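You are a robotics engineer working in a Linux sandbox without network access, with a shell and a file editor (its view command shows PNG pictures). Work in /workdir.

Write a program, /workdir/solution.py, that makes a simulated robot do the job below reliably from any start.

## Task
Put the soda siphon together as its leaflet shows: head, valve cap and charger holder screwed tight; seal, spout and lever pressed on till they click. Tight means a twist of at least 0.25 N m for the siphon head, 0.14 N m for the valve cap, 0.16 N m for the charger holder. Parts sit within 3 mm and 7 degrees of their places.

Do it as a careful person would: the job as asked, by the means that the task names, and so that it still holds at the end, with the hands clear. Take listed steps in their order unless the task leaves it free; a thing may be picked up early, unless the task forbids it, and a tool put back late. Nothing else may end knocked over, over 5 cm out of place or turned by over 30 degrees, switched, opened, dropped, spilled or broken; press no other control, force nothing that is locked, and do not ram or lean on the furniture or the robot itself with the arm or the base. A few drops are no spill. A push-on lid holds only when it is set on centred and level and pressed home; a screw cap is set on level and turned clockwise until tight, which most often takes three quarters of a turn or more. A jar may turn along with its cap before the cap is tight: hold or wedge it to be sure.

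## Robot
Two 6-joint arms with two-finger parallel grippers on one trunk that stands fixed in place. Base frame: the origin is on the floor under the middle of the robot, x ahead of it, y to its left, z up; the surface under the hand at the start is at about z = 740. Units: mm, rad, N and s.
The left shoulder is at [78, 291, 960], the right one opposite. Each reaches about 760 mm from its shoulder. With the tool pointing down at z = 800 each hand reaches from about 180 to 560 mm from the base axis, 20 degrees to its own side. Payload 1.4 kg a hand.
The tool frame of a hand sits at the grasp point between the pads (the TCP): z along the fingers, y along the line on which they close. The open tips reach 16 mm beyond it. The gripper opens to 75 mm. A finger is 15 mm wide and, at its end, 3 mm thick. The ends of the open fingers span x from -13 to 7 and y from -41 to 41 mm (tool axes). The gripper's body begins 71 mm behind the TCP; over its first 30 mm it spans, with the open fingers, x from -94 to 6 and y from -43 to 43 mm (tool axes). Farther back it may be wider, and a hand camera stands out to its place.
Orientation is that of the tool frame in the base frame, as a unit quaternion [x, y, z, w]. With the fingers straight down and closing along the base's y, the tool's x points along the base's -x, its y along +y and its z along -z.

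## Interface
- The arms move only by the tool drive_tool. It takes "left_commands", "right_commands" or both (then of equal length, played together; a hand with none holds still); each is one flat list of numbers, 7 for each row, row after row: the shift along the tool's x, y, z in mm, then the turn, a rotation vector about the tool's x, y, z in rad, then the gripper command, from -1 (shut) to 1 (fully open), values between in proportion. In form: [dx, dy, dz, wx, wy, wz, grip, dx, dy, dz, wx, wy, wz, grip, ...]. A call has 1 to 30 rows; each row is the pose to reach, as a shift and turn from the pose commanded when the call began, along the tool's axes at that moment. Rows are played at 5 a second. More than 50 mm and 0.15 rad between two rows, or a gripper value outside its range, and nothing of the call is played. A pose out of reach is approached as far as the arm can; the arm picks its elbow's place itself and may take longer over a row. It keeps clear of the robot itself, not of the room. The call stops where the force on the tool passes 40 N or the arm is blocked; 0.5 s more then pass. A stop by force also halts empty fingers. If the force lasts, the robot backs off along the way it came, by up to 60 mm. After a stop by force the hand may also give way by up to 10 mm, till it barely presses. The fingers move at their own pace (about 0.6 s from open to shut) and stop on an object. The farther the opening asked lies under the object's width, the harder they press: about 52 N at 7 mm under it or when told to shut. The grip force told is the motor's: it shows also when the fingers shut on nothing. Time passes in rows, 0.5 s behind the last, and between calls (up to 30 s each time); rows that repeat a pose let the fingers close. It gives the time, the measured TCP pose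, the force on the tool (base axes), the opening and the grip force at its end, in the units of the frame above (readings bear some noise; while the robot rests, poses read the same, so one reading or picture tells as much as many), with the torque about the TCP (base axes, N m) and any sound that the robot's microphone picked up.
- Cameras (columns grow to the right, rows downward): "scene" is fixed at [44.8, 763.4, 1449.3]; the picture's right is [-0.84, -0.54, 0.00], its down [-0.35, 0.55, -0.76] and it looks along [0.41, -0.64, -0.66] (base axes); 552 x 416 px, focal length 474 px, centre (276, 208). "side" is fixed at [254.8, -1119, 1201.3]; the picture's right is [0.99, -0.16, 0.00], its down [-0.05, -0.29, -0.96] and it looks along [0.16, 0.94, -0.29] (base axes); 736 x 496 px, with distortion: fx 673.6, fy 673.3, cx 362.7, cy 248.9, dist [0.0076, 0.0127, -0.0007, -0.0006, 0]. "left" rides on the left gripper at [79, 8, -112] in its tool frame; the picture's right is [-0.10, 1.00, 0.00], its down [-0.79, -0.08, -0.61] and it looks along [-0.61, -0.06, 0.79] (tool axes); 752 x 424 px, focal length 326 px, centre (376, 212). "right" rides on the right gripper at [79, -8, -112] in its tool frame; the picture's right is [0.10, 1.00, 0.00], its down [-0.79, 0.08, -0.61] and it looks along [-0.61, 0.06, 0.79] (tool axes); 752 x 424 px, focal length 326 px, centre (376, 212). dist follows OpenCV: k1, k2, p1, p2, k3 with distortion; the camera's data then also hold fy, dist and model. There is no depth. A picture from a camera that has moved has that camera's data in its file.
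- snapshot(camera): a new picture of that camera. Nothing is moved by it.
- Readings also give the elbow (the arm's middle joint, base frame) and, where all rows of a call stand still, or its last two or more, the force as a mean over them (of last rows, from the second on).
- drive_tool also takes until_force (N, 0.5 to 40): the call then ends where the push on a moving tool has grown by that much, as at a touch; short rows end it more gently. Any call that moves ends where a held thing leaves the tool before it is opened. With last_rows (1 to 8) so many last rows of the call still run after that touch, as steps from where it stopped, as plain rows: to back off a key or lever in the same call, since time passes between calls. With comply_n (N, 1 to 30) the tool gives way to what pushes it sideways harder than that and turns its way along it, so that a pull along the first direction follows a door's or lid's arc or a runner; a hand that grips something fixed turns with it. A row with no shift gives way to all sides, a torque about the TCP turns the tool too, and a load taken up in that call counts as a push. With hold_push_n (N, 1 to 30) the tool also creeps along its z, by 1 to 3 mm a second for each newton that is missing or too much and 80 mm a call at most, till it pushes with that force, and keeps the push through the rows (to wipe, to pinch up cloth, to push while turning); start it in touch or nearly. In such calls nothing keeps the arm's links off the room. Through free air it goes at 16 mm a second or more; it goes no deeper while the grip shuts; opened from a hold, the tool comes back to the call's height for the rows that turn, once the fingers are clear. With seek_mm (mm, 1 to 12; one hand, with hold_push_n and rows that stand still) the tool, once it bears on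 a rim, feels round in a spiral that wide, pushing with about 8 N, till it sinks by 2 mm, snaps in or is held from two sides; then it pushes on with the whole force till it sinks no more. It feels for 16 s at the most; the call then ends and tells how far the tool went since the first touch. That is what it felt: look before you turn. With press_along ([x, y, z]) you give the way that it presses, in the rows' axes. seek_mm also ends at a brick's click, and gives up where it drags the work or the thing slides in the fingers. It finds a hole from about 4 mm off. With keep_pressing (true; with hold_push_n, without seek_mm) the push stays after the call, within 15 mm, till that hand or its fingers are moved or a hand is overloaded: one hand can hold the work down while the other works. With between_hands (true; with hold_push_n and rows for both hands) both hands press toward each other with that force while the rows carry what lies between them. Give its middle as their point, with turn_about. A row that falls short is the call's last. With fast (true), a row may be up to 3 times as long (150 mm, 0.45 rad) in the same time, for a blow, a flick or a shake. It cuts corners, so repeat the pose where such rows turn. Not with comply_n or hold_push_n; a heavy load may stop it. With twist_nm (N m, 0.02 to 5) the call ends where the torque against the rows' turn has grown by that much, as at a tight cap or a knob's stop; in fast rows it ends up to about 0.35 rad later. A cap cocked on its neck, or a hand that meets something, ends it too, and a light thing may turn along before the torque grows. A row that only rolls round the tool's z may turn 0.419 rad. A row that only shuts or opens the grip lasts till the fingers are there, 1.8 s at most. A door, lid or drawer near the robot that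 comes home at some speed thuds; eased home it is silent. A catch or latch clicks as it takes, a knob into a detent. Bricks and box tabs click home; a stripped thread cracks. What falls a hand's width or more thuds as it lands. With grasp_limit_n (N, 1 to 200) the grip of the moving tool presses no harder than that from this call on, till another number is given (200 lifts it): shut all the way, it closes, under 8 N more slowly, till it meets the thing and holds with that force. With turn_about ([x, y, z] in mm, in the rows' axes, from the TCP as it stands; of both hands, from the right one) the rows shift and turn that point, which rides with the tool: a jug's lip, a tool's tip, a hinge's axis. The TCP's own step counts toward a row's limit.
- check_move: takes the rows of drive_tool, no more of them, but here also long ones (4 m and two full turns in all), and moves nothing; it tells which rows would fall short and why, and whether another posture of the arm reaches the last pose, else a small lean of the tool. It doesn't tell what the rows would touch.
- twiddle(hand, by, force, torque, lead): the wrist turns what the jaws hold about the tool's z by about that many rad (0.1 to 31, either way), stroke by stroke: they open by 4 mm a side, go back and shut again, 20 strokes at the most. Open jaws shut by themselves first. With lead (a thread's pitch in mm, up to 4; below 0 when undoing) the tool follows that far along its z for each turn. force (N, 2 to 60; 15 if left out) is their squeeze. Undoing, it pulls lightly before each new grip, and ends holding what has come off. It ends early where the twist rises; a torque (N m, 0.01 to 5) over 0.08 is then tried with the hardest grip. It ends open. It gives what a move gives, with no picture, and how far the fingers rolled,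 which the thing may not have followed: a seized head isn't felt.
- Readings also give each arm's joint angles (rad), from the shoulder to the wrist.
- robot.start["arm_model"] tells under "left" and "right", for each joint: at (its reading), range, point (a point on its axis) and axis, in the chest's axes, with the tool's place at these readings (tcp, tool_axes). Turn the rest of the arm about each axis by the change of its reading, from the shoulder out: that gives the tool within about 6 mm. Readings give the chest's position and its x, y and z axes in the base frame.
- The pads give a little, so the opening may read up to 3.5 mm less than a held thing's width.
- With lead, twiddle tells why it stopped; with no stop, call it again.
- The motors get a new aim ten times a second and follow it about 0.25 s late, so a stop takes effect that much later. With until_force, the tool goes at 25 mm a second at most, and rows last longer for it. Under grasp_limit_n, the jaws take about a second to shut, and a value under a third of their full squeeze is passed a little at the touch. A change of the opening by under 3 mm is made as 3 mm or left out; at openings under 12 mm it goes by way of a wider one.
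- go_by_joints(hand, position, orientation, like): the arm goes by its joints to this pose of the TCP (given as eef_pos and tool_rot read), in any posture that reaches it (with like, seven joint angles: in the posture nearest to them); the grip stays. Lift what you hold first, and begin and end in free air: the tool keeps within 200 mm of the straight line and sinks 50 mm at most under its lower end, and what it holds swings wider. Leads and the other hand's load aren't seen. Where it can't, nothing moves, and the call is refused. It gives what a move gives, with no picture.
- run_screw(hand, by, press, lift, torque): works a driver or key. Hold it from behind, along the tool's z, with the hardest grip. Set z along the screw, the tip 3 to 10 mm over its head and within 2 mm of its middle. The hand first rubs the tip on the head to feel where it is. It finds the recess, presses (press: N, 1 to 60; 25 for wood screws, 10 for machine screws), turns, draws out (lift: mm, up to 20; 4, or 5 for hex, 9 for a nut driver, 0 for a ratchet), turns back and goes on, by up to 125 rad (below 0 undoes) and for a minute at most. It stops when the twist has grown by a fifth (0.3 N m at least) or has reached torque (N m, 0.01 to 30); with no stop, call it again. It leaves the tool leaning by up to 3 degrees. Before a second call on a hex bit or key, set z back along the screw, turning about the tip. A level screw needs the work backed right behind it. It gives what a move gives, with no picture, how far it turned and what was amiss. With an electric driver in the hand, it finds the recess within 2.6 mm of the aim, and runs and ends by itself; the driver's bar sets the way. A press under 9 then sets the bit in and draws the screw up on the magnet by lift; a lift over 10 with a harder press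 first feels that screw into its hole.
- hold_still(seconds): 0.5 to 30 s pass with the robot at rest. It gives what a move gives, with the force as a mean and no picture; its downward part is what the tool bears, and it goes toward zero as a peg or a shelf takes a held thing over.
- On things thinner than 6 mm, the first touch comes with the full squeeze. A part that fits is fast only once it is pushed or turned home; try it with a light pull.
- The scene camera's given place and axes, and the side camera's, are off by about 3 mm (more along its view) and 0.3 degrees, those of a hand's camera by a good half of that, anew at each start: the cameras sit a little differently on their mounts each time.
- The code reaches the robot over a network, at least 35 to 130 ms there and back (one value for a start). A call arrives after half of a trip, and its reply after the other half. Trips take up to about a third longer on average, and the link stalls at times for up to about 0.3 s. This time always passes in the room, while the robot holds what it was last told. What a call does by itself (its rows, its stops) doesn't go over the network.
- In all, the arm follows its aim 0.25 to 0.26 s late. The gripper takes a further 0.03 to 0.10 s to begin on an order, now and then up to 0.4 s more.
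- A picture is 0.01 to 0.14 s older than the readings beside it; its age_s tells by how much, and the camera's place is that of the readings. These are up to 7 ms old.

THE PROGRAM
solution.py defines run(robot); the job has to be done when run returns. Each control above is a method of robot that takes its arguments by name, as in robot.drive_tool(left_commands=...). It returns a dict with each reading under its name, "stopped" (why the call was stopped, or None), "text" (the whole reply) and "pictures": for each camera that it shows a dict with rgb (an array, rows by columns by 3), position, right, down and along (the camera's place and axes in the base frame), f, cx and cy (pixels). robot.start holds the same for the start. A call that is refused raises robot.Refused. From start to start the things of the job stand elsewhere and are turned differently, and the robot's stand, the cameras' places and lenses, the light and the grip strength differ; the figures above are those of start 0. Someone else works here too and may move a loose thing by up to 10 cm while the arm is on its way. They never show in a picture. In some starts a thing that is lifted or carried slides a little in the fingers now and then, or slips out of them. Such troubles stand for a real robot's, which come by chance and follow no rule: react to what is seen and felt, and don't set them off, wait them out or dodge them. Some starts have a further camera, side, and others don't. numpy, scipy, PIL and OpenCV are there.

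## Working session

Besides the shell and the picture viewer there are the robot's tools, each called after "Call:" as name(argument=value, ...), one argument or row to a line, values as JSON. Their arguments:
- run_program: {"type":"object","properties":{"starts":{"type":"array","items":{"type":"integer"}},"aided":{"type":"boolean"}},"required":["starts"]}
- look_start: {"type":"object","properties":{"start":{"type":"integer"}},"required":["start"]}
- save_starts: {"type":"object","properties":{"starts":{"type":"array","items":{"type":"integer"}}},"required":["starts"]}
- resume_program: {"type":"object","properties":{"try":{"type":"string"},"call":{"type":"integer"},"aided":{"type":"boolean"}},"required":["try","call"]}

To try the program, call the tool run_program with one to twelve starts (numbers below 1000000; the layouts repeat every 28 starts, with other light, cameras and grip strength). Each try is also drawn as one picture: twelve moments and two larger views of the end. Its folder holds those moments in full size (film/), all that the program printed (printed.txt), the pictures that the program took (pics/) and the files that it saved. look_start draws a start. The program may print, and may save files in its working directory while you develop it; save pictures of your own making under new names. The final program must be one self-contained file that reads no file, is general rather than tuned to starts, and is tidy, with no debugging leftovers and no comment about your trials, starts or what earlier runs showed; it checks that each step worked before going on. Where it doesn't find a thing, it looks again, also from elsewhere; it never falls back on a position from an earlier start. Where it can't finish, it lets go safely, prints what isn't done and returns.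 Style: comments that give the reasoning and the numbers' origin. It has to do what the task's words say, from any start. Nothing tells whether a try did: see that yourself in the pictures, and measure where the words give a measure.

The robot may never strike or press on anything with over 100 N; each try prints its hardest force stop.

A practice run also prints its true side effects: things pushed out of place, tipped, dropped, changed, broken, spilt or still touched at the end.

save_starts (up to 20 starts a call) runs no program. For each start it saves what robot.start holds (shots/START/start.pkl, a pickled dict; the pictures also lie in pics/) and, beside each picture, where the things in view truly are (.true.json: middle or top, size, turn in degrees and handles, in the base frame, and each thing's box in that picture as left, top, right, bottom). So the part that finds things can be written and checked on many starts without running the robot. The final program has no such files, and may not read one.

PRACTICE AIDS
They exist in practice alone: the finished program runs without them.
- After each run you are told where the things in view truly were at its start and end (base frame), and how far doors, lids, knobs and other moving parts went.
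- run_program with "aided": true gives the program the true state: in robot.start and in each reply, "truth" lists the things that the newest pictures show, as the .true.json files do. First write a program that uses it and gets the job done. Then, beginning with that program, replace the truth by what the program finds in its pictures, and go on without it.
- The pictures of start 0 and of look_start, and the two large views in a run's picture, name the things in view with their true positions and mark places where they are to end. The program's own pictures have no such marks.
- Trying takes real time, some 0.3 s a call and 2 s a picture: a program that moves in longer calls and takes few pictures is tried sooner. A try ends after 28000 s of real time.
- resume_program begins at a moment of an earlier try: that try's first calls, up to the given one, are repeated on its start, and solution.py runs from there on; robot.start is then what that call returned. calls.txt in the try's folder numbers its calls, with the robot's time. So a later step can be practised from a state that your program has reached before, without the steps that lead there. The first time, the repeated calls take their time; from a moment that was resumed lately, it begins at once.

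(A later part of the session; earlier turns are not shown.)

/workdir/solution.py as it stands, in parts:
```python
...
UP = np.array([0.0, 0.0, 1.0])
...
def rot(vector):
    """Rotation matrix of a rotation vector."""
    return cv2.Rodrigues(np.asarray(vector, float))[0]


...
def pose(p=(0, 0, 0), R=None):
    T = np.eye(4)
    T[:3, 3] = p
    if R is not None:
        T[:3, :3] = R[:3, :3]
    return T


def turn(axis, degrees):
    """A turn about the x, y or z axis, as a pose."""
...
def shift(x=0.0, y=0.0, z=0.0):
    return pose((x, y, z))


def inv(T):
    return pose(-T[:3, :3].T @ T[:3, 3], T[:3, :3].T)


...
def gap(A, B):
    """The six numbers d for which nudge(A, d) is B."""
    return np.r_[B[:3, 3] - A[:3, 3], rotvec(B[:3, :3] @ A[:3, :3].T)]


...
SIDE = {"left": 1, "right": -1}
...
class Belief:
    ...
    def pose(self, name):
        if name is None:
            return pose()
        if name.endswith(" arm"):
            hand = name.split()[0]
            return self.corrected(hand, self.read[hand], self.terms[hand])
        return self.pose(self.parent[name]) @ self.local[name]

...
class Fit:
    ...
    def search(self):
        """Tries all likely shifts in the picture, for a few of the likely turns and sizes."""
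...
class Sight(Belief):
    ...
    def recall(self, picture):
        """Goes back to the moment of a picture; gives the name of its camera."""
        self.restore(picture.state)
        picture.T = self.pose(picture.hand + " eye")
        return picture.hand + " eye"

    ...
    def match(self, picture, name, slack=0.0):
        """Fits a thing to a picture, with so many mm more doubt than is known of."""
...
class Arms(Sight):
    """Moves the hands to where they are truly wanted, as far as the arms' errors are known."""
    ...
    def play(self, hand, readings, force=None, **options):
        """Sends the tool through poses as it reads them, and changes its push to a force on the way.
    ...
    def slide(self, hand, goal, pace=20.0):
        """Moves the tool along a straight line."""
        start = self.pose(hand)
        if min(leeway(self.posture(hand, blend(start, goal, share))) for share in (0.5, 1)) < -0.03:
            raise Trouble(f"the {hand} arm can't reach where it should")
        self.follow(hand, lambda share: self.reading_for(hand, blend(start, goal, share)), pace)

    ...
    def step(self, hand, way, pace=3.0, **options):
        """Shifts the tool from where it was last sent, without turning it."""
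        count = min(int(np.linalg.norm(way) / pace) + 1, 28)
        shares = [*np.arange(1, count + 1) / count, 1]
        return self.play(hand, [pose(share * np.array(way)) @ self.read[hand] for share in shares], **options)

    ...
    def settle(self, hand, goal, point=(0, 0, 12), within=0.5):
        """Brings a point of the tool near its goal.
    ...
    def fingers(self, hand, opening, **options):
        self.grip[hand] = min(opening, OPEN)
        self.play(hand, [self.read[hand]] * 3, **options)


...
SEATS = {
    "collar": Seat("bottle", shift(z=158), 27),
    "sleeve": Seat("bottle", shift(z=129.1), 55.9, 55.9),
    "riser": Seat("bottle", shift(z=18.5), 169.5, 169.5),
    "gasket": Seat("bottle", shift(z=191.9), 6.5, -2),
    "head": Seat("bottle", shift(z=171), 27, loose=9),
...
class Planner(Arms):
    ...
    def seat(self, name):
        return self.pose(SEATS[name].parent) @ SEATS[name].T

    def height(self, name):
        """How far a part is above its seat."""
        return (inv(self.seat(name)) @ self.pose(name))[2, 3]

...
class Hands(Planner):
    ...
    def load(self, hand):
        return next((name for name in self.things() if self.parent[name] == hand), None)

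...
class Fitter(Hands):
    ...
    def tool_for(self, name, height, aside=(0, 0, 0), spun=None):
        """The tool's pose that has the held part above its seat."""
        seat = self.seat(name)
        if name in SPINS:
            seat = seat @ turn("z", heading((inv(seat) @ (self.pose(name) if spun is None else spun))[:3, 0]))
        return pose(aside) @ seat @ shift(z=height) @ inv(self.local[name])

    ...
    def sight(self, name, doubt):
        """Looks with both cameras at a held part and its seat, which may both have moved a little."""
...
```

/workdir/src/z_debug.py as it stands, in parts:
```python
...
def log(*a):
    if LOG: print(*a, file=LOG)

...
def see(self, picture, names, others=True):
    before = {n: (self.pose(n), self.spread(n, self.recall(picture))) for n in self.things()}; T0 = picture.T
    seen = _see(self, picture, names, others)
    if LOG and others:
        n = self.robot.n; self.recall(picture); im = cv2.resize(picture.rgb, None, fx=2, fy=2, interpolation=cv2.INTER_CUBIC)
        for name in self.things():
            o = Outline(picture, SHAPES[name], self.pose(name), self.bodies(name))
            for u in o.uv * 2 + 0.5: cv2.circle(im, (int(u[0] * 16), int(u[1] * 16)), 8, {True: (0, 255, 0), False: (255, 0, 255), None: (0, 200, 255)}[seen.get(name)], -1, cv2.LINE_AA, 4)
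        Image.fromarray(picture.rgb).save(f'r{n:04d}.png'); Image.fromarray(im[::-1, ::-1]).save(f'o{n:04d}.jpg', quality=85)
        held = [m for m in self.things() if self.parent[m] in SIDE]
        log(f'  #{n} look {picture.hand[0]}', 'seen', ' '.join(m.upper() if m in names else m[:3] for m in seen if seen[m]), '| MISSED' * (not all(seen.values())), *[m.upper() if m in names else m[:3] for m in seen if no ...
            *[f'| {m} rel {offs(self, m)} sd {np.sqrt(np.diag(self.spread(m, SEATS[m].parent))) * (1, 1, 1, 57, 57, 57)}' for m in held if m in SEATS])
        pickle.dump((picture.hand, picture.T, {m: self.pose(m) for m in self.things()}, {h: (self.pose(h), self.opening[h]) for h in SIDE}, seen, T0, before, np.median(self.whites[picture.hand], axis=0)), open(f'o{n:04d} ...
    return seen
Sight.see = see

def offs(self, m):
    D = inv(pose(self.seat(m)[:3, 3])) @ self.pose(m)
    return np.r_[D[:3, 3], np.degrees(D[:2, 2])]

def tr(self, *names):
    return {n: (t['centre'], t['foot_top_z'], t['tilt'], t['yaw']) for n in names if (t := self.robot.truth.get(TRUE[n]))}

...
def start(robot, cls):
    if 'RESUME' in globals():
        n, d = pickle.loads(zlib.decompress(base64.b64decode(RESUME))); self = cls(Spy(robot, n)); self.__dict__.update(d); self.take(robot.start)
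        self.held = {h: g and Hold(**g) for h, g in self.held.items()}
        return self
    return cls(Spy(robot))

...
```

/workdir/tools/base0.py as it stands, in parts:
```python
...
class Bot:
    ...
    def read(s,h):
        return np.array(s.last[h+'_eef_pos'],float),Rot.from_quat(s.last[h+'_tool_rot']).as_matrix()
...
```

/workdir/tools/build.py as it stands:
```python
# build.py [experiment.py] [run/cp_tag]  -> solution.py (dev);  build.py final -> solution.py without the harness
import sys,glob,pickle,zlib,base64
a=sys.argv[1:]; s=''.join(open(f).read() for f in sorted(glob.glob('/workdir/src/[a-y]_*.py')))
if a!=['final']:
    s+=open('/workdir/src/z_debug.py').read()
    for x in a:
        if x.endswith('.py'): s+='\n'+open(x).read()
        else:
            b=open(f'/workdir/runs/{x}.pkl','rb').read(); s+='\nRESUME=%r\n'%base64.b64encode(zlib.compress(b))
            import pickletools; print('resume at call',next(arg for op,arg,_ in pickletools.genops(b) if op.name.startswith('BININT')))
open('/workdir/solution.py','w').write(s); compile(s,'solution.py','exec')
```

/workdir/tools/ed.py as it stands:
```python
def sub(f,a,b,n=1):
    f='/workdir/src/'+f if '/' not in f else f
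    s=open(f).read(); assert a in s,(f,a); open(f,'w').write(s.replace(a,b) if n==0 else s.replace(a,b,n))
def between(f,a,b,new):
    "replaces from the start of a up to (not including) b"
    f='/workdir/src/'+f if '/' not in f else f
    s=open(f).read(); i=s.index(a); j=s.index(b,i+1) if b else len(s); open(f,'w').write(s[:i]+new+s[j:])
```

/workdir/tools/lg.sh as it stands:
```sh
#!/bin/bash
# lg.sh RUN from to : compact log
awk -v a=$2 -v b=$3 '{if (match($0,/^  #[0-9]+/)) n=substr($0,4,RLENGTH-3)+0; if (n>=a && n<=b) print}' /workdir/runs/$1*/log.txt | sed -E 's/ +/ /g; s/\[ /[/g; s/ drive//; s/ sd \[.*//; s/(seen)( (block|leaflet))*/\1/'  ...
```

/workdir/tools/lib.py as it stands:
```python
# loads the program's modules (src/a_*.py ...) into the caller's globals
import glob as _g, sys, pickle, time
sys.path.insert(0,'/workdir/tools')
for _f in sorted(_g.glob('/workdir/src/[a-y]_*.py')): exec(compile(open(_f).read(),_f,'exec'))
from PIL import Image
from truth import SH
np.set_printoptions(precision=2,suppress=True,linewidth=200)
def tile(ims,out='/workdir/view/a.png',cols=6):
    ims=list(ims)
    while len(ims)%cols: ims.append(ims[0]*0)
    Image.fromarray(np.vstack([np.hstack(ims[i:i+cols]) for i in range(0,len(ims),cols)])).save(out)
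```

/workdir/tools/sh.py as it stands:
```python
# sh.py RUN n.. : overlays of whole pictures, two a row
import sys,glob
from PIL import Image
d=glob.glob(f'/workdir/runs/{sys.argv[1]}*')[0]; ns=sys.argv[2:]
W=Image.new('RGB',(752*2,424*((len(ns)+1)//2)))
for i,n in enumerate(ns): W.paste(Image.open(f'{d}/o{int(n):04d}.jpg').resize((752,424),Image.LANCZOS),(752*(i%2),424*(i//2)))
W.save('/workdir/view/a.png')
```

```bash
cd /workdir && for s in 2822 2819; do echo == $s; awk '/>> mount head/{f=1} f' runs/042_start$s/log.txt | grep -E '^(>> (pick|insert|set_down)|<<|!! (insert|pick)|PECK|CHECKPOINT.*insert)|heard' | sed -E 's/ +/ /g; s/\[ /[/g' | cut -c1-130 | awk '/PECK/{n++; if (n>3 && n%3) next} !/PECK/{n=0} {print}' | head -42; done
```

```text
== 2822
>> pick head
CHECKPOINT 380_insert_head 380
>> insert head
!! insert the head has turned in the fingers
CHECKPOINT 391_insert_head 391
>> insert head
!! insert the head has turned in the fingers
>> set_down head
>> pick head
CHECKPOINT 432_insert_head 432
>> insert head
PECK head False aim [0. 0.] from [-0.41 -0.02 28.87 0.42 -0.06] to [-0.2 -1.49 18.59 0.45 0.57]
PECK head False aim [-0.18 0.17] from [0.5 0.21 21.74 0.1 -0.5 ] to [-0.1 -1.88 18.88 0.03 0.39]
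PECK head False aim [0.03 -0.35] from [0.43 -0.45 21.13 -0.11 -1.13] to [-0.36 -1.67 16.32 -0.26 -0.45]
PECK head False aim [0.47 -0.3 ] from [0.24 0.05 18.65 0.49 -0.28] to [-0.43 -1.05 16.22 0.56 0.12]
PECK head False aim [0.66 0.24] from [0.46 1.12 19.2 0.07 -0.42] to [-0.44 -1.28 16.45 0.47 0.16]
PECK head False aim [0.25 0.79] from [-0.27 0.89 18.93 0.13 -0.08] to [-1.37 0.48 15.95 0.39 0.34]
PECK head False aim [-0.54 0.77] from [-0.54 1.09 19.07 -0.08 -0.8 ] to [-1.56 -0.87 16.2 -0.05 0.17]
PECK head False aim [-1.03 0.04] from [-0.69 -0.13 19.51 -0.52 -0.55] to [-1.26 -0.93 17.03 -0.73 -0. ]
!! insert the head doesn't go in
CHECKPOINT 634_insert_head 634
>> insert head
PECK head False aim [0. 0.] from [0.35 0.33 28.95 0.23 0.03] to [-0.56 -1.18 15.35 0.14 0.85]
PECK head False aim [-0.18 0.17] from [-0.71 0.31 18.16 -0.08 0.18] to [-0.64 -1.8 15.79 -0.04 0.84]
PECK head False aim [0.03 -0.35] from [0.21 -0.25 17.9 -0.3 0.01] to [0.51 -3.58 15.69 -0.46 0.83]
PECK head False aim [0.47 -0.3 ] from [0.43 0.5 18.3 0.26 -0.33] to [1.12 -3.68 15.96 0.18 0.73]
PECK head False aim [0.66 0.24] from [-0.27 0.53 19.4 0.2 -1.22] to [0.94 -2.41 16.45 0.19 -0.16]
PECK head False aim [0.25 0.79] from [0.05 1.13 18.64 0.07 -0.6 ] to [-0.65 -0.74 16.02 -0.15 -0.03]
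PECK head False aim [-0.54 0.77] from [-0.36 1.23 19.42 -0.3 -0.37] to [-0.79 -1.45 16.18 -0.56 0.21]
PECK head False aim [-1.03 0.04] from [-0.67 0.19 18.02 -0.12 -0.68] to [-1.07 -2.16 16.18 -0.43 0.16]
!! insert the head doesn't go in
CHECKPOINT 834_insert_head 834
>> insert head
PECK head False aim [0. 0.] from [0. 0.33 29.31 0.22 0.27] to [1.55 -2.35 26.7 -0.67 1.21]
PECK head False aim [-0.18 0.17] from [-0.59 0.32 28.74 0.22 -0.17] to [1.43 -2. 25.83 -0.31 0.77]
PECK head False aim [0.03 -0.35] from [-0.8 -0.05 27.87 0.17 -0.34] to [-0.85 -1.27 15.36 0.31 0.2 ]
PECK head False aim [0.47 -0.3 ] from [0.54 -0.36 19.16 0.37 -0.21] to [-0.46 -2.35 16.1 0.42 0.59]
PECK head False aim [0.66 0.24] from [0.33 0.39 18.64 0.09 -0.96] to [-0.29 -1.24 16.21 0.3 -0.31]
PECK head False aim [0.25 0.79] from [0.49 1. 19.36 -0.22 -0.19] to [-0.36 -0.31 16.76 -0.21 0.29]
PECK head False aim [-0.54 0.77] from [-0.16 0.69 18.88 0.01 -0.2 ] to [-1.13 -0.69 16.46 -0.15 0.28]
PECK head False aim [-1.03 0.04] from [-0.1 0.58 19.06 -0.18 -0.72] to [-1.37 -0.98 16.74 -0.68 -0.04]
!! insert the head doesn't go in
== 2819
>> pick head
CHECKPOINT 421_insert_head 421
>> insert head
PECK head False aim [0. 0.] from [0.14 0.48 28.7 -0.06 -0.35] to [0.91 1.99 25.6 -0.55 -1.16]
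PECK head False aim [-0.18 0.17] from [0.1 0.06 27.74 0.25 0.03] to [1.38 2.16 24.44 -0.33 -0.88]
PECK head False aim [0.03 -0.35] from [-0.27 -0.53 27.35 0.99 1.21] to [0.12 -0.98 15.62 0.89 1.23]
PECK head False aim [0.47 -0.3 ] from [0.34 -0.39 16.96 0.34 0.13] to [-0.02 -0.23 15.83 0.35 0.13]
PECK head False aim [0.66 0.24] from [0.97 0.45 18.58 0.36 0.28] to [0.32 -0.12 15.63 0.26 0.27]
PECK head False aim [0.25 0.79] from [0.25 1.66 18.24 0.44 0.56] to [-1.07 -0.1 10.72 0.88 0.83]
PECK head False aim [-0.54 0.77] from [-0.49 1.14 13.13 0.21 0.02] to [0.63 1.05 10.31 -0.33 -0.16]
!! insert the head has turned in the fingers
CHECKPOINT 565_insert_head 565
>> insert head
!! insert the head has turned in the fingers
>> set_down head
>> pick head
CHECKPOINT 601_insert_head 601
>> insert head
PECK head False aim [0. 0.] from [0.22 -0.4 28.79 -0.2 -0.07] to [-0.09 0.47 17.44 -0.26 0.04]
PECK head False aim [-0.18 0.17] from [0.16 0.21 20.49 0.15 0.02] to [-1.57 1.19 16.92 0.21 0.13]
PECK head False aim [0.03 -0.35] from [0.31 -0.42 18.9 0.32 0.07] to [-0.89 0.25 16.22 0.29 0.24]
PECK head False aim [0.47 -0.3 ] from [0.56 -0.45 18.78 0.42 -0.11] to [0.78 -0.74 14.36 0.16 0.12]
PECK head False aim [0.66 0.24] from [0.9 0.07 16.04 0.47 -0.36] to [0.5 0.16 13.52 0.3 -0.21]
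PECK head False aim [0.25 0.79] from [0.23 0.73 17.73 0.08 0.21] to [0.23 0.92 14.81 -0.02 0.45]
PECK head False aim [-0.54 0.77] from [0.22 0.69 16.56 0.07 0.26] to [-0.49 0.94 14.21 -0.22 0.47]
PECK head False aim [-1.03 0.04] from [-0.57 0.03 16.71 0.21 0.23] to [-0.76 0.46 14.15 -0.08 0.44]
!! insert the head doesn't go in
CHECKPOINT 813_insert_head 813
>> insert head
PECK head False aim [0. 0.] from [-0.11 -0.14 29.78 0.02 0.18] to [1.2 -0.9 26.93 -0.43 0.75]
PECK head False aim [-0.18 0.17] from [-0.3 0.18 29.47 0.21 -0.2 ] to [-0.33 0.65 18.44 0.31 -0.26]
PECK head False aim [0.03 -0.35] from [0.24 -0.23 20.5 0.07 0.02] to [-0.63 -0.04 18.26 -0.24 0.21]
PECK head False aim [0.47 -0.3 ] from [1.03 0.06 20.28 0.37 -0.62] to [-0.21 -1.19 18.47 -0.05 0.03]
PECK head False aim [0.66 0.24] from [0.51 0.32 21.6 0.2 -0.06] to [-0.59 0.85 18.57 0.37 -0.02]
PECK head False aim [0.25 0.79] from [0.72 0.71 21.11 -0.02 0.09] to [-0.73 1.51 18.44 0.14 0.13]
PECK head False aim [-0.54 0.77] from [-0.53 0.62 21.42 -0.1 0.19] to [-0.45 0.87 18.39 -0.29 0.31]
PECK head False aim [-1.03 0.04] from [-1.26 0.32 20.73 -0.84 0.29] to [-1.83 0.06 18.5 -1.06 0.57]
!! insert the head doesn't go in
CHECKPOINT 1018_insert_head 1018
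>> insert head
PECK head False aim [0. 0.] from [0.01 -0.01 29.04 -0.04 -0.01] to [-0.27 -1.82 26.16 -0.37 0.53]
PECK head False aim [-0.18 0.17] from [0.44 -0.06 27.94 -0.14 0.41] to [-0.06 -0.86 26.79 -0.57 0.84]
```

```bash
cd /workdir && tools/lg.sh 042_start2822 380 392 230; tools/lg.sh 042_start2822 433 475 200; cat tools/ov.py | head -5
```

```text
 #380 640.4 r n14 [178.45 219.24 85.56 -0.35 0.3 -0.06 1. ] -> [367.0, 92.0, 916.2] F [-2.5, -2.7, 1.3] M [-0.02, -0.01, 0.06] w 75.0 0.1 
CHECKPOINT 380_insert_head 380
>> insert head
 #382 look l seen hol sea pis | MISSED HEAD | head rel [-1.68 0.22 39.61 0.27 -0.5 ]
 #382 look r seen col gas blo BOTTLE sea lev | MISSED HEAD | head rel [-1.04 -0.09 39.62 0.27 -0.5 ]
 #384 look l seen hol sea pis | MISSED HEAD | head rel [-0.83 0.18 39.53 0.29 -0.47]
 #384 look r seen col gas blo BOTTLE sea lev | MISSED HEAD | head rel [-0.86 0.35 39.52 0.29 -0.47]
!! insert the head has turned in the fingers
!! mount the head has turned in the fingers
>> back_off
 #385 652.1 l n3 [0. 0. 0. 0. 0. 0. -1.] -> [335.2, 147.2, 1016.9] F [1.0, -0.2, -1.0] M [0.04, 0.1, -0.05] w 21.7 29.4 
 #386 653.1 l n2 [-0.02 0.04 0. -0. -0. 0. -1. ] -> [335.2, 147.2, 1016.9] F [1.1, 0.5, -1.7] M [0.0, 0.04, -0.01] w 21.7 30.0 
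>> recover
CHECKPOINT 386_mount_head 386
>> mount head
>> carry head
 #387 656.8 r n14 [-127.47 -201.52 -228.81 0.4 -0.31 0.08 1. ] -> [449.7, -221.1, 971.9] F [5.2, -0.6, 1.2] M [0.02, 0.04, 0.01] w 75.0 0.1 
 #388 660.1 r n14 [38.63 -213.96 -151.8 0.39 0.03 0.08 1. ] -> [302.6, -437.6, 1029.0] F [0.3, 0.2, -1.0] M [0.04, -0.03, 0.0] w 75.0 0.1 
 #389 661.2 l n2 [-0.65 0.26 -0.04 -0. -0.01 -0.01 -1. ] -> [335.3, 147.7, 1017.3] F [0.3, -0.5, -2.4] M [0.07, 0.04, -0.05] w 21.7 29.4 
 #390 665.1 r n13 [29.13 314.87 73.68 -0.6 0.14 0.13 1. ] -> [431.4, -153.8, 942.2] F [-0.8, 0.5, 2.4] M [-0.09, 0.02, 0.02] w 75.0 0.1 
 #391 668.1 r n12 [214.38 101.72 84.73 -0.21 0.54 0.15 1. ] -> [314.1, 65.8, 907.4] F [-1.0, -0.5, 0.5] M [-0.06, 0.0, 0.01] w 75.0 0.0 
CHECKPOINT 391_insert_head 391
>> insert head
 #434 look l seen HEAD blo sea | head rel [-0.08 -1.83 39.85 -0.04 0.35]
 #434 look r seen HEAD col gas | head rel [-1.38 -0.66 37.63 -0.46 0.44]
 #435 770.5 l n3 [-0.24 -1.82 0.74 -0.01 -0.01 -0. -1. ] -> [339.0, 147.3, 1013.6] F [-2.7, 1.7, -2.7] M [0.01, -0.04, 0.01] w 21.1 31.0 
 #436 772.1 l n5 [-4.68 0. 6.27 -0. -0.01 -0. -1. ] -> [337.8, 149.1, 1008.3] F [-1.2, -0.3, -0.8] M [-0.03, 0.01, -0.02] w 21.1 31.4 
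 #438 look l seen HEAD blo sea | head rel [-1.57 0.21 33.58 0.08 -0.1 ]
 #438 look r seen HEAD col | head rel [-1.92 -0.07 33.59 0.06 -0.08]
 #439 774.9 l n3 [-1.38 -1.76 3.39 0. -0. 0. -1. ] -> [339.3, 148.9, 1004.3] F [-1.9, 1.2, -1.4] M [-0.06, 0.01, 0.05] w 21.1 31.1 
 #440 776.0 l n2 [-0.23 -0.3 0.27 0. 0. 0. -1. ] -> [339.3, 148.9, 1004.3] F [-1.1, 0.7, -1.1] M [-0.02, 0.05, -0.04] w 21.1 30.8 
 #441 777.0 l n2 [-0.23 -0.3 0.27 0. 0. 0. -1. ] -> [339.7, 149.2, 1003.5] F [-0.5, 0.2, -0.2] M [-0.05, 0.05, 0.02] w 21.1 30.7 
 #442 778.2 l n3 [-0.99 -0.09 2.3 0. 0. 0. -1. ] -> [340.2, 149.8, 1001.0] F [-0.4, -0.4, 0.4] M [-0.01, 0.05, 0.0] w 21.1 31.3 
 #443 779.4 l n3 [-0.76 0.12 2.39 0. 0. 0. -1. ] -> [340.5, 149.2, 997.4] F [0.0, -0.6, 0.5] M [-0.06, 0.03, -0.03] w 21.1 30.4 
 #444 780.6 l n3 [-0.97 0.3 2.3 0. 0. 0. -1. ] -> [340.5, 148.3, 995.0] F [-0.1, 1.0, 0.3] M [-0.06, 0.08, 0.02] w 21.1 31.0 
 #445 781.8 l n3 [-1.25 0.2 2.18 0. 0. 0. -1. ] -> [340.5, 149.0, 993.4] F [1.3, 0.2, 3.8] M [0.15, 0.1, -0.01] w 21.1 31.1 
 #446 783.0 l n3 [-1.06 0.19 2.26 0. 0. 0. -1. ] -> [339.9, 148.3, 993.2] F [3.2, 1.7, 8.5] M [0.23, 0.17, -0.02] w 21.1 30.7 
PECK head False aim [0. 0.] from [-0.41 -0.02 28.87 0.42 -0.06] to [-0.2 -1.49 18.59 0.45 0.57]
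 #447 784.2 l n3 [0.61 0.32 -3.55 0.01 -0.01 0. -1. ] -> [339.3, 149.3, 992.8] F [2.3, -0.1, -0.1] M [-0.1, 0.03, 0.02] w 21.1 30.9 
 #448 785.2 l n2 [1.14 -0.49 -2.16 0. 0. 0. -1. ] -> [339.5, 150.1, 994.5] F [-2.4, -0.3, -3.2] M [-0.04, 0.0, 0.03] w 21.1 30.3 
 #449 786.2 l n2 [1.01 -0.12 -0.31 0. 0. 0. -1. ] -> [339.2, 149.1, 995.1] F [-1.1, 0.3, -3.3] M [-0.08, -0.04, -0.02] w 21.1 30.8 
 #450 787.3 l n2 [0.19 -0.27 -0.17 0. 0. 0. -1. ] -> [339.2, 149.1, 995.2] F [-1.9, -0.2, -3.4] M [-0.05, -0.04, 0.0] w 21.1 30.8 
 #451 788.3 l n2 [0.17 -0.26 -0.12 0. 0. 0. -1. ] -> [339.8, 148.2, 996.2] F [-1.8, 0.5, -2.1] M [-0.04, 0.03, -0.02] w 21.1 31.1 
 #452 789.3 l n2 [-0.45 0.15 0.14 0. 0. 0. -1. ] -> [340.4, 149.5, 996.2] F [-1.1, 0.6, -2.1] M [-0.09, 0.0, 0.05] w 21.1 30.6 
 #453 790.3 l n2 [0.2 0.53 0.45 0. 0. 0. -1. ] -> [340.2, 148.8, 996.2] F [-2.4, 0.0, -3.0] M [-0.06, 0.02, -0.03] w 21.1 30.6 
 #454 791.5 l n3 [-0.96 0.36 2.3 0. 0. 0. -1. ] -> [340.1, 149.1, 993.8] F [0.0, 0.1, 1.1] M [0.04, 0.09, -0.02] w 21.1 30.8 
 #455 792.7 l n3 [-0.83 0.32 2.35 0. 0. 0. -1. ] -> [339.8, 148.1, 993.7] F [3.3, 0.9, 6.0] M [0.16, 0.15, -0.01] w 21.1 31.6 
 #456 793.9 l n3 [-1.38 0.23 2.12 0. 0. 0. -1. ] -> [339.5, 147.6, 993.4] F [0.8, 2.1, 8.0] M [0.25, 0.23, -0.05] w 21.1 31.0 
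PECK head False aim [-0.18 0.17] from [0.5 0.21 21.74 0.1 -0.5 ] to [-0.1 -1.88 18.88 0.03 0.39]
 #457 795.2 l n3 [0.48 -0.25 -3.54 0. -0.01 0. -1. ] -> [339.2, 149.3, 991.9] F [-3.8, -0.7, -2.3] M [-0.08, -0.05, -0.01] w 21.1 30.8 
 #458 796.4 l n3 [2.33 -0.57 -2.77 0. 0. 0. -1. ] -> [339.4, 148.6, 995.0] F [-3.2, 0.5, -2.8] M [-0.05, -0.02, -0.01] w 21.1 31.9 
 #459 797.4 l n2 [0.41 -0.19 -0.22 0. 0. 0. -1. ] -> [339.4, 148.6, 995.0] F [-3.6, 0.3, -2.2] M [-0.09, 0.01, -0.01] w 21.1 31.0 
 #460 798.4 l n2 [0.41 -0.19 -0.22 0. 0. 0. -1. ] -> [340.0, 148.9, 995.8] F [1.8, 0.7, 0.1] M [-0.04, 0.03, -0.01] w 21.1 30.5 
 #461 799.4 l n2 [0.72 0.31 0.32 0. 0. 0. -1. ] -> [339.9, 148.6, 995.9] F [1.8, 0.9, -2.2] M [-0.03, 0.03, -0.03] w 21.1 31.2 
 #462 800.4 l n2 [0.5 0.24 0.29 0. 0. 0. -1. ] -> [339.8, 147.3, 995.5] F [-0.3, 0.7, -1.4] M [-0.03, 0.04, -0.04] w 21.1 30.3 
 #463 801.6 l n3 [-0.98 0.26 2.29 0. 0. 0. -1. ] -> [339.7, 147.3, 994.4] F [1.4, 1.2, 0.9] M [-0.06, 0.08, -0.01] w 21.1 31.2 
 #464 802.8 l n3 [-0.98 0.21 2.29 0. 0. 0. -1. ] -> [339.6, 146.9, 993.8] F [2.6, 1.6, 5.7] M [0.17, 0.19, -0.05] w 21.1 31.1 
 #465 804.0 l n3 [-1.29 0.18 2.17 0. 0. 0. -1. ] -> [339.1, 147.0, 991.2] F [1.0, -0.1, 3.3] M [0.06, 0.13, 0.05] w 21.1 30.9 
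 #466 805.2 l n3 [-1.27 0.01 2.18 0. 0. 0. -1. ] -> [338.8, 146.8, 990.7] F [1.7, 2.4, 10.2] M [0.35, 0.27, -0.06] w 21.1 31.3 
PECK head False aim [0.03 -0.35] from [0.43 -0.45 21.13 -0.11 -1.13] to [-0.36 -1.67 16.32 -0.26 -0.45]
 #467 806.5 l n3 [-0.87 -1.17 -4.07 -0. 0.01 -0. -1. ] -> [339.8, 148.2, 990.8] F [-4.1, 0.5, 0.9] M [0.0, 0.06, 0.0] w 21.1 30.7 
 #468 807.5 l n2 [0.21 -0.17 -1.89 0. 0. 0. -1. ] -> [340.5, 148.9, 991.5] F [-4.7, 0.1, -2.9] M [-0.07, 0.03, 0.0] w 21.1 31.0 
 #469 808.5 l n2 [0.49 0.23 -0.89 0. 0. 0. -1. ] -> [340.4, 149.4, 991.7] F [1.1, 0.2, -2.7] M [-0.11, -0.01, 0.02] w 21.1 30.6 
 #470 809.5 l n2 [0.79 0.23 -0.63 0. 0. 0. -1. ] -> [340.0, 149.0, 992.8] F [-2.1, 0.8, -3.7] M [-0.1, 0.02, 0.0] w 21.1 31.1 
 #471 810.7 l n3 [-0.81 0.07 2.37 0. 0. 0. -1. ] -> [339.4, 148.6, 991.1] F [2.2, 0.3, 3.4] M [0.08, 0.08, 0.0] w 21.1 30.7 
 #472 811.9 l n3 [-0.87 -0.18 2.35 0. 0. 0. -1. ] -> [339.4, 148.6, 990.6] F [-0.7, 2.4, 5.1] M [0.09, 0.02, 0.02] w 21.1 31.1 
 #473 813.1 l n3 [-0.91 -0.14 2.34 0. 0. 0. -1. ] -> [338.8, 148.3, 990.5] F [1.8, 2.8, 10.1] M [0.29, 0.24, -0.03] w 21.1 30.9 
PECK head False aim [0.26 0.34] from [0.21 0.74 18.57 0.35 -0.7 ] to [-0.82 -0.43 16.25 0.19 -0.21]
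 #474 814.3 l n3 [1.01 -0.25 -3.4 0. 0. 0. -1. ] -> [338.9, 147.8, 991.0] F [-1.3, 2.4, 1.3] M [-0.02, 0.13, -0.02] w 21.1 30.8 
 #475 815.4 l n2 [0.04 -0.22 -1.57 0. 0. 0. -1. ] -> [340.4, 148.8, 990.8] F [-4.9, 0.8, -1.2] M [-0.04, 0.01, 0.06] w 21.1 31.0 
# ov.py RUN n1 n2 ... [-c part[:size]] [-r]  tiles overlay pictures (cropped round a part); -r raw pictures
exec(open('/workdir/tools/lib.py').read())
import os,glob
a=sys.argv[1:]; run=glob.glob(f'/workdir/runs/{a[0]}*')[0]; part=None; raw='-r' in a; a=[x for x in a if x!='-r']
if '-c' in a: i=a.index('-c'); part=a[i+1]; del a[i:i+2]
```

```bash
cd /workdir && rm -f view/a.png; ls runs/042_start2822/o038*.jpg; python tools/sh.py 042_start2822 382 384 434 438; grep -n 'look' runs/042_start2822/log.txt | sed -n '/#36[0-9]/,/#385/p' | cut -c1-200
```

```text
runs/042_start2822/o0382.jpg
runs/042_start2822/o0384.jpg
441:  #364 look l seen HEAD cap 
443:  #366 look l seen HEAD cap 
453:  #376 look l seen HEAD cap  | head rel [ 281.61  -33.89 -149.38    1.57   -0.21] sd [14.01  0.86  0.45  0.35  0.2   2.83]
461:  #382 look l seen hol sea pis | MISSED HEAD | head rel [-1.68  0.22 39.61  0.27 -0.5 ] sd [2.05 7.05 3.49 6.6  1.46 3.09]
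462:  #382 look r seen col gas blo BOTTLE sea lev | MISSED HEAD | head rel [-1.04 -0.09 39.62  0.27 -0.5 ] sd [1.92 7.01 3.49 6.6  1.46 3.02]
463:  #384 look l seen hol sea pis | MISSED HEAD | head rel [-0.83  0.18 39.53  0.29 -0.47] sd [ 3.21 11.    5.28 10.27  2.26  3.81]
464:  #384 look r seen col gas blo BOTTLE sea lev | MISSED HEAD | head rel [-0.86  0.35 39.52  0.29 -0.47] sd [ 2.51 10.81  5.28 10.27  2.26  3.69]
481:  #393 look l seen sea lev | MISSED HEAD | head rel [-2.7  -1.47 41.21 -0.01 -0.3 ] sd [ 2.6  11.26  5.48 10.68  2.34  3.79]
482:  #393 look r seen col gas BOTTLE sea | MISSED HEAD | head rel [-2.46 -1.82 41.21 -0.01 -0.3 ] sd [ 2.53 11.23  5.48 10.68  2.34  3.74]
483:  #395 look l seen sea lev | MISSED HEAD | head rel [-2.22 -1.84 41.3   0.   -0.28] sd [ 3.65 14.08  6.78 13.26  2.91  4.4 ]
484:  #395 look r seen col gas BOTTLE sea | MISSED HEAD | head rel [-2.62 -2.1  41.3   0.   -0.28] sd [ 3.06 13.94  6.78 13.26  2.91  4.31]
498:  #402 look l seen lev | MISSED HEAD | head rel [ 202.88 -128.37 -141.57    0.37   -0.09] sd [16.27 14.11  6.84 13.41  2.94  4.32]
503:  #407 look l seen HEAD hol cap lev 
510:  #412 look l seen HEAD sea 
512:  #414 look l seen HEAD 
522:  #424 look l seen HEAD  | head rel [ 204.84 -130.98 -147.49    0.28   -1.3 ] sd [16.45  3.54  3.1   0.6   0.59  3.83]
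534:  #434 look l seen HEAD blo sea  | head rel [-0.08 -1.83 39.85 -0.04  0.35] sd [1.07 1.04 0.79 0.3  0.29 3.87]
535:  #434 look r seen HEAD col gas  | head rel [-1.38 -0.66 37.63 -0.46  0.44] sd [0.41 0.58 0.24 0.22 0.16 3.84]
538:  #438 look l seen HEAD blo sea  | head rel [-1.57  0.21 33.58  0.08 -0.1 ] sd [0.48 0.58 0.36 0.2  0.22 3.84]
539:  #438 look r seen HEAD col  | head rel [-1.92 -0.07 33.59  0.06 -0.08] sd [0.34 0.49 0.22 0.16 0.13 3.8 ]
590:  #485 look l seen HEAD blo sea  | head rel [-0.02  0.38 17.36  0.08 -0.45] sd [0.64 0.69 0.63 0.22 0.27 3.8 ]
591:  #485 look r seen HEAD col  | head rel [-0.14  0.08 17.31  0.15 -0.11] sd [0.29 0.45 0.22 0.17 0.12 3.76]
644:  #534 look l seen HEAD blo sea  | head rel [ 0.27  0.42 17.93  0.51 -1.03] sd [0.6  0.65 0.61 0.22 0.26 3.77]
645:  #534 look r seen HEAD col  | head rel [-0.11  0.08 17.4   0.54 -0.97] sd [0.28 0.44 0.22 0.17 0.13 3.76]
692:  #577 look l seen HEAD blo sea  | head rel [-0.07  0.06 17.41  0.22 -0.7 ] sd [0.59 0.64 0.62 0.22 0.25 3.77]
693:  #577 look r seen HEAD col  | head rel [-0.04  0.3  17.09  0.23 -0.46] sd [0.28 0.43 0.22 0.17 0.12 3.76]
753:  #626 look r seen blo sea  | head rel [ -2.17 292.27  68.44 -29.35 -16.46] sd [16.15  3.9   9.97  2.08  0.83  3.06]
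755:  #628 look r seen blo hol sea  | head rel [ -2.12 292.44  68.59 -29.41 -16.53] sd [16.13  3.94 10.    2.08  0.83  3.05]
756:  #628 look r seen col gas blo BOTTLE sea  | head rel [ -0.08 291.15  68.43 -29.36 -16.46] sd [12.55  3.22  7.75  1.63  0.67  2.38]
757:  #628 look r seen col gas blo hol BOTTLE sea  | head rel [ -0.02 292.59  68.55 -29.4  -16.52] sd [12.4   3.2   7.67  1.61  0.66  2.35]
769:  #636 look l seen HEAD sea  | head rel [-1.27 -0.35 40.54  0.19 -0.36] sd [1.08 1.08 0.95 0.3  0.3  2.99]
770:  #636 look r seen HEAD col gas  | head rel [-0.5  -0.83 37.75 -0.1  -0.25] sd [0.25 0.55 0.24 0.21 0.15 2.95]
773:  #640 look l seen HEAD sea  | head rel [-0.07  0.56 30.86  0.21 -0.11] sd [0.38 0.58 0.38 0.2  0.23 2.95]
774:  #640 look r seen HEAD col  | head rel [-0.16  0.32 30.79  0.24  0.02] sd [0.22 0.44 0.22 0.17 0.13 2.89]
826:  #688 look l seen HEAD sea  | head rel [-0.13  0.68 16.8   0.26 -0.43] sd [0.66 0.73 0.77 0.22 0.27 2.9 ]
827:  #688 look r seen HEAD col  | head rel [-0.1   0.54 16.23  0.39 -0.07] sd [0.22 0.45 0.24 0.17 0.13 2.87]
880:  #737 look l seen HEAD sea  | head rel [-0.67  0.33 17.21  0.21 -0.81] sd [0.64 0.72 0.76 0.23 0.27 2.89]
881:  #737 look r seen HEAD col  | head rel [-0.73  0.49 16.4   0.21 -0.58] sd [0.21 0.44 0.23 0.17 0.13 2.88]
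929:  #781 look l seen HEAD sea  | head rel [-0.11 -0.08 16.85  0.   -0.43] sd [0.61 0.69 0.73 0.22 0.27 2.89]
930:  #781 look r seen HEAD col  | head rel [ 0.07 -0.67 16.33  0.03 -0.22] sd [0.21 0.43 0.22 0.17 0.12 2.85]
998:  #836 look l seen HEAD sea  | head rel [-1.17  2.   38.56  0.05 -0.92] sd [0.98 1.03 0.81 0.29 0.29 2.95]
999:  #836 look r seen HEAD col | MISSED gas | head rel [-0.32  1.81 37.48  0.05 -0.68] sd [0.28 0.58 0.32 0.21 0.16 2.94]
1002:  #840 look l seen HEAD sea  | head rel [-0.86 -0.52 29.92 -0.18  0.23] sd [0.42 0.63 0.47 0.2  0.23 2.94]
1003:  #840 look r seen HEAD col  | head rel [-0.79 -0.61 29.51 -0.13  0.44] sd [0.23 0.48 0.26 0.16 0.14 2.93]
1058:  #891 look l seen HEAD sea  | head rel [ 0.35  0.63 17.9   0.01 -0.75] sd [0.66 0.75 0.77 0.23 0.27 2.94]
1059:  #891 look r seen HEAD col  | head rel [-0.03  0.56 17.45  0.04 -0.52] sd [0.23 0.46 0.26 0.17 0.13 2.92]
1108:  #936 look l seen HEAD sea  | head rel [ 0.08  0.25 16.88  0.24 -0.13] sd [0.63 0.72 0.74 0.22 0.27 2.93]
1109:  #936 look r seen HEAD col  | head rel [-0.09 -0.13 16.7   0.3   0.15] sd [0.22 0.44 0.23 0.17 0.12 2.89]
1152:  #975 look l seen HEAD sea  | head rel [-0.47  0.48 17.37  0.05 -0.47] sd [0.6  0.68 0.71 0.22 0.27 2.91]
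1153:  #975 look r seen HEAD col  | head rel [ 0.31  0.23 16.89  0.12 -0.21] sd [0.21 0.43 0.22 0.17 0.12 2.9 ]
1220:  #1030 look l seen HEAD  | head rel [ 190.9  -127.76 -146.38   -0.09   -0.96] sd [11.71  1.38  1.04  0.32  0.32  2.91]
1225:  #1035 look l seen HEAD sea 
1232:  #1040 look l seen HEAD hol cap lev pis 
1234:  #1042 look l seen hol lev pis | MISSED HEAD
1244:  #1046 look l seen cap 
1247:  #1049 look l seen hol cap lev pis 
1252:  #1052 look l seen hea hol sea pis | MISSED cap lev
1255:  #1055 look l seen hea blo sea 
1256:  #1055 look l seen col hol BOTTLE sea pis | MISSED gas
1257:  #1055 look l seen hea col gas blo BOTTLE sea 
1264:  #1058 look l seen HEAD sea cap 
1266:  #1060 look l seen sea cap | MISSED HEAD
```

View /workdir/view/a.png

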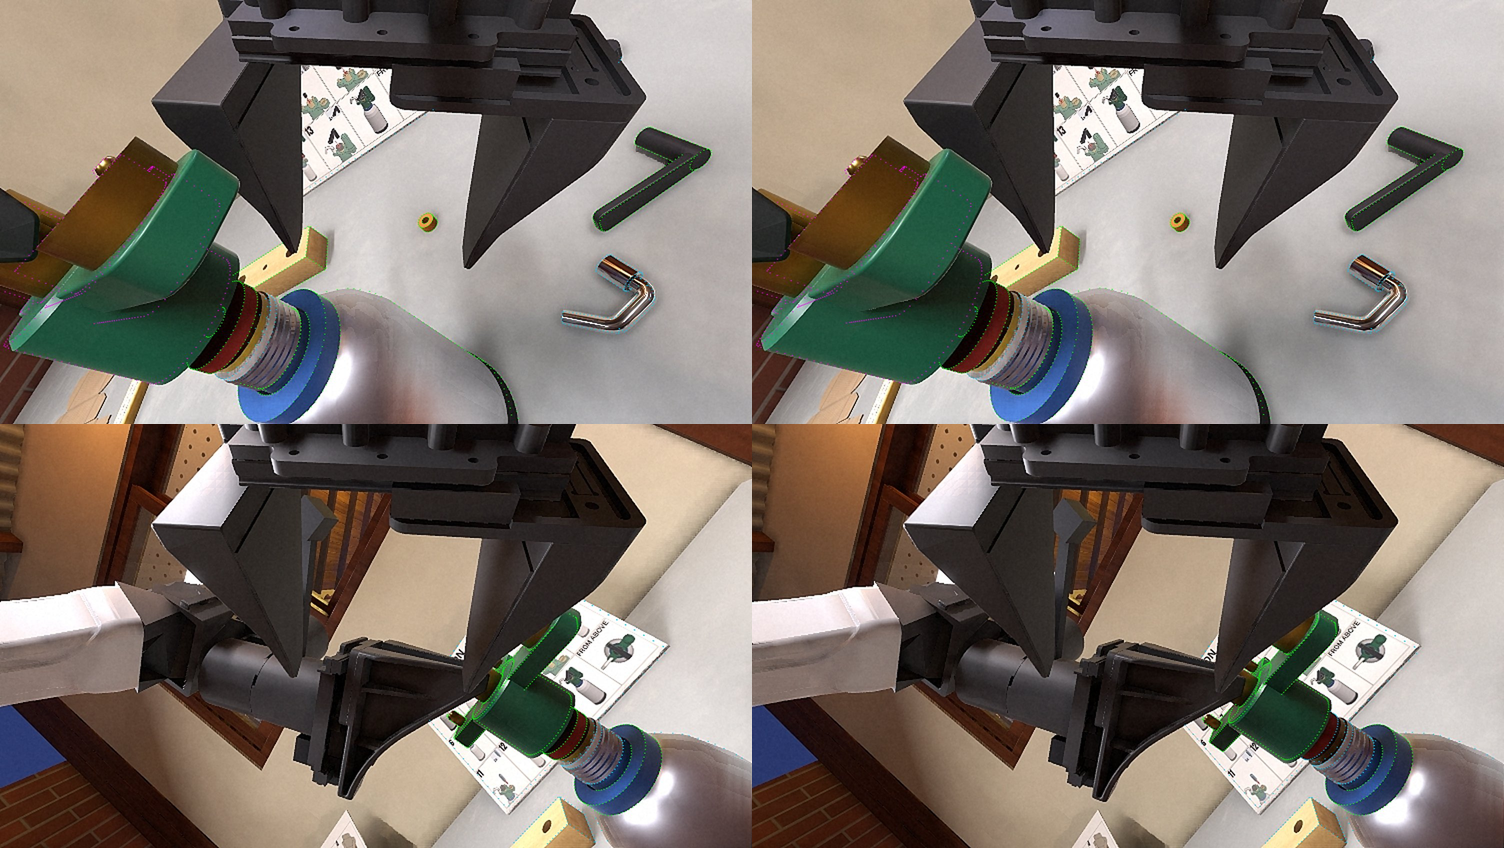

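```bash
cd /workdir && cat > /tmp/e2.py <<'EOF'
exec(open('/workdir/tools/ed.py').read())
sub('z_debug.py',"n = self.robot.n; self.recall(picture)","n = getattr(picture, 'n', self.robot.n); self.recall(picture)")
sub('z_debug.py',"Sight.see = see\n","""Sight.see = see
_snap = Arms.snap
def snap(self, hand):
    p = _snap(self, hand); p.n = self.robot.n; return p
Arms.snap = snap
""")
sub('z_debug.py',"n, d = pickle.loads(zlib.decompress(base64.b64decode(RESUME))); self","n, d = pickle.loads(zlib.decompress(base64.b64decode(RESUME[min(RESUME, key=lambda t: abs(t - robot.start['time_s']))]))); self")
open('/workdir/tools/build.py','w').write('''# build.py [experiment.py] [run/cp_tag ...]  -> solution.py (dev);  build.py final -> solution.py without the harness
import sys,glob,pickle,zlib,base64,re
a=sys.argv[1:]; s=''.join(open(f).read() for f in sorted(glob.glob('/workdir/src/[a-y]_*.py')))
if a!=['final']:
    s+=open('/workdir/src/z_debug.py').read(); R={}
    for x in a:
        if x.endswith('.py'): s+='\\n'+open(x).read()
        else:
            f=glob.glob(f'/workdir/runs/{x}*.pkl')[0]; n=int(re.search(r'cp_(\\d+)',f)[1]); d=f.rsplit('/',1)[0]
            t=[float(m[2]) for l in open(d+'/log.txt') if (m:=re.match(r'  #(\\d+) ([\\d.]+) ',l)) and int(m[1])<=n][-1]
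            R[t]=base64.b64encode(zlib.compress(open(f,'rb').read())); print(d[14:],'resume at call',n,'t',t)
    if R: s+='\\nRESUME=%r\\n'%R
open('/workdir/solution.py','w').write(s); compile(s,'solution.py','exec')
''')
EOF
python /tmp/e2.py; cat > tools/x_wob.py <<'EOF'
def wobble(self, name, degrees, turns=2, rows=24, yaw=0, sink=0):
    hand = self.parent[name]; start, pivot = self.pose(hand), self.pose(name)[:3, 3]; way = []
    for t in np.linspace(0, 1, rows + 1)[1:]:
        a, tilt = 2 * np.pi * turns * t, math.radians(degrees) * min(1, 4 * t, 4 * (1 - t))
        R = rot((tilt * math.cos(a), tilt * math.sin(a), 0)) @ rot((0, 0, math.radians(yaw) * math.sin(2 * np.pi * t)))
        way.append(self.read[hand] @ inv(start) @ pose(pivot - sink * t * UP, R) @ pose(-pivot) @ start)
    return self.play(hand, way + way[-1:])
def trial(self, name, aside, degrees, yaw, ease, goal):
    hand, level = self.parent[name], SEATS[name].entry
    self.slide(hand, self.tool_for(name, level + 4), 4); self.sight(name, 1); g0 = self.local[name]
    self.settle(hand, self.tool_for(name, level + 2, aside), self.local[name][:3, 3])
    lag, n, hs = -1.0, 0, []
    while (now := self.height(name)) > goal and n < 6:
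        way = gap(self.pose(name), self.seat(name))[:3] + aside
        if lag > 2.8:
            n += 1; down = -max(lag - ease, 0)
            if down < -0.5: self.step(hand, (0, 0, -down), 1.3)
            else: down = 0
            wobble(self, name, degrees, yaw=yaw); hs.append((round(now, 1), round(self.height(name), 1)))
            lag = max(lag + down - (now - self.height(name)), 0)
            if lag > 1.5 and now - self.height(name) < 1: lag = max(lag, 2.81)
            continue
        down = 2.0
        self.step(hand, (*np.clip(0.4 * way[:2], -0.5, 0.5), -down), 1.3)
        lag = max(lag + down - (now - self.height(name)), 0)
    h = self.height(name); self.sight(name, 1)
    print(name, f'deg{degrees} yaw{yaw} ease{ease}', 'OK' if n < 6 else 'FAIL', n, [(float(a), float(b)) for a, b in hs], f'h {h:.1f}>{self.height(name):.1f} piv {np.degrees(gap(g0, self.local[name])[4]):.1f}')
    self.slide(hand, shift(z=level + 4 - self.height(name)) @ self.pose(hand), 3)
@brief
def run(robot):
    self = start(robot, Job); name = next(self.load(h) for h in SIDE if self.load(h)); hand = self.parent[name]
    self.fingers(hand, 0, grasp_limit_n=200); self.sight(name, 1.5)
    for k in range(12):
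        degrees, yaw, ease = [(3, 0, 2.5), (5, 0, 2.5), (3, 10, 2.5)][k % 3]
        trial(self, name, 0.8 * turn('z', 100 * k)[:3, 0], degrees, yaw, ease, 12.5 if name == 'head' else SEATS[name].entry - 8)
    print(tr(self, 'bottle'))
EOF
ls runs/042_start2819/cp_*insert*; python tools/build.py tools/x_wob.py 042_start2822/cp_432_ins 042_start2821/cp_295_ins
```

```text
runs/042_start2819/cp_1018_insert_head.pkl
runs/042_start2819/cp_108_insert_sleeve.pkl
runs/042_start2819/cp_1237_insert_head.pkl
runs/042_start2819/cp_1316_insert_head.pkl
runs/042_start2819/cp_232_insert_sleeve.pkl
runs/042_start2819/cp_293_insert_riser.pkl
runs/042_start2819/cp_367_insert_gasket.pkl
runs/042_start2819/cp_421_insert_head.pkl
runs/042_start2819/cp_565_insert_head.pkl
runs/042_start2819/cp_601_insert_head.pkl
runs/042_start2819/cp_68_insert_collar.pkl
runs/042_start2819/cp_813_insert_head.pkl
042_start2822 resume at call 432 t 767.5
042_start2821 resume at call 295 t 417.0
```

Call:
resume_program(
  try="042_start2822",
  call=432,
  aided=true,
)

```text
start 2822: the program ran to its end; ended at 1446 s after 308 calls; force stops 0; side effects: sf head is still touched; picture: runs/043_start2822/film.png
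truly, at the start (base frame, mm): siphon bottle middle [375.0, 145.0, 832.0], turned 134.0 degrees; neck collar middle [352.0, 355.0, 744.0], turned 71.0 degrees; level sleeve middle [590.0, 214.0, 769.0], turned -157.0 degrees; riser tube middle [579.0, 275.0, 750.0], turned 111.0 degrees; neck gasket middle [685.0, 275.0, 743.0], turned -135.0 degrees; valve piston middle [352.0, -166.0, 758.0], turned -43.0 degrees; valve spring middle [362.0, -71.0, 746.0], turned 44.0 degrees; gas charger middle [386.0, 257.0, 772.0], turned -52.0 degrees; siphon head middle [633.0, 105.0, 771.0], turned -99.0 degrees; valve cap middle [618.0, -96.0, 747.0], turned 115.0 degrees; inlet seal middle [529.0, 136.0, 745.0], turned 145.0 degrees; charger holder middle [421.0, -193.0, 756.0], turned 138.0 degrees; siphon spout middle [379.0, 24.0, 747.0], turned -66.0 degrees; siphon lever middle [464.0, -35.0, 749.0], turned 104.0 degrees
truly, at the end (base frame, mm): siphon bottle middle [352.0, 141.0, 834.0], turned 154.0 degrees; neck collar middle [353.0, 143.0, 904.0], turned -37.0 degrees; level sleeve middle [353.0, 142.0, 901.0], turned 179.0 degrees; riser tube middle [348.0, 132.0, 851.0], turned -101.0 degrees; neck gasket middle [355.0, 147.0, 938.0], turned -1.0 degrees; valve piston middle [352.0, -166.0, 758.0], turned -43.0 degrees; valve spring middle [362.0, -71.0, 746.0], turned 44.0 degrees; gas charger middle [386.0, 257.0, 772.0], turned -52.0 degrees; siphon head middle [362.0, 137.0, 965.0], turned -108.0 degrees; valve cap middle [618.0, -96.0, 747.0], turned 115.0 degrees; inlet seal middle [529.0, 136.0, 745.0], turned 145.0 degrees; charger holder middle [421.0, -193.0, 756.0], turned 138.0 degrees; siphon spout middle [379.0, 24.0, 747.0], turned -66.0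 degrees; siphon lever middle [464.0, -35.0, 749.0], turned 104.0 degrees; draining block middle [576.0, 390.0, 759.0], turned -90.0 degrees
head deg3 yaw0 ease2.5 FAIL 6 [(25.5, 25.6), (25.6, 25.6), (25.6, 25.9), (25.9, 26.0), (26.0, 26.1), (26.1, 25.9)] h 25.9>28.3 piv 0.0
head deg5 yaw0 ease2.5 FAIL 6 [(28.1, 23.5), (20.3, 18.0), (17.3, 17.7), (17.7, 17.6), (17.6, 17.6), (17.6, 17.7)] h 17.7>18.7 piv -0.4
head deg3 yaw10 ease2.5 FAIL 6 [(19.8, 17.9), (17.4, 17.6), (17.6, 17.7), (17.7, 17.8), (17.8, 17.7), (17.7, 17.7)] h 17.7>18.3 piv -0.1
head deg3 yaw0 ease2.5 FAIL 6 [(19.7, 19.6), (19.6, 19.8), (19.8, 19.7), (19.7, 19.7), (19.7, 19.6), (19.6, 19.8)] h 19.8>20.8 piv -0.2
head deg5 yaw0 ease2.5 FAIL 6 [(19.9, 17.8), (17.3, 17.5), (17.5, 17.6), (17.6, 17.5), (17.5, 17.3), (17.3, 17.5)] h 17.5>18.3 piv -0.2
head deg3 yaw10 ease2.5 FAIL 6 [(20.3, 17.8), (17.4, 18.1), (18.1, 17.9), (17.9, 17.8), (17.8, 17.8), (17.8, 17.7)] h 17.7>18.5 piv -0.3
head deg3 yaw0 ease2.5 FAIL 6 [(20.3, 20.5), (20.5, 20.6), (20.6, 20.3), (20.3, 20.5), (20.5, 20.6), (20.6, 20.4)] h 20.4>21.2 piv -0.1
head deg5 yaw0 ease2.5 FAIL 6 [(20.0, 17.7), (17.0, 17.1), (17.1, 17.1), (17.1, 17.2), (17.2, 17.2), (17.2, 17.2)] h 17.2>18.5 piv -0.1
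head deg3 yaw10 ease2.5 FAIL 6 [(20.8, 19.8), (19.8, 18.9), (18.9, 18.2), (18.2, 18.3), (18.3, 18.2), (18.2, 18.4)] h 18.4>19.0 piv 0.0
head deg3 yaw0 ease2.5 FAIL 6 [(20.3, 18.4), (17.7, 18.0), (18.0, 17.7), (17.7, 17.8), (17.8, 17.6), (17.6, 17.8)] h 17.8>18.7 piv -0.1
head deg5 yaw0 ease2.5 FAIL 6 [(20.3, 18.0), (17.6, 17.6), (17.6, 17.8), (17.8, 17.6), (17.6, 17.6), (17.6, 17.6)] h 17.6>18.9 piv -0.6
head deg3 yaw10 ease2.5 FAIL 6 [(21.9, 21.2), (21.2, 21.3), (21.3, 21.7), (21.7, 22.1), (22.1, 22.2), (22.2, 22.2)] h 22.2>22.6 piv 0.0
{'bottle': ([352.0, 141.0, 834.0], [740.0, 928.0], 2, 154.0)}
```

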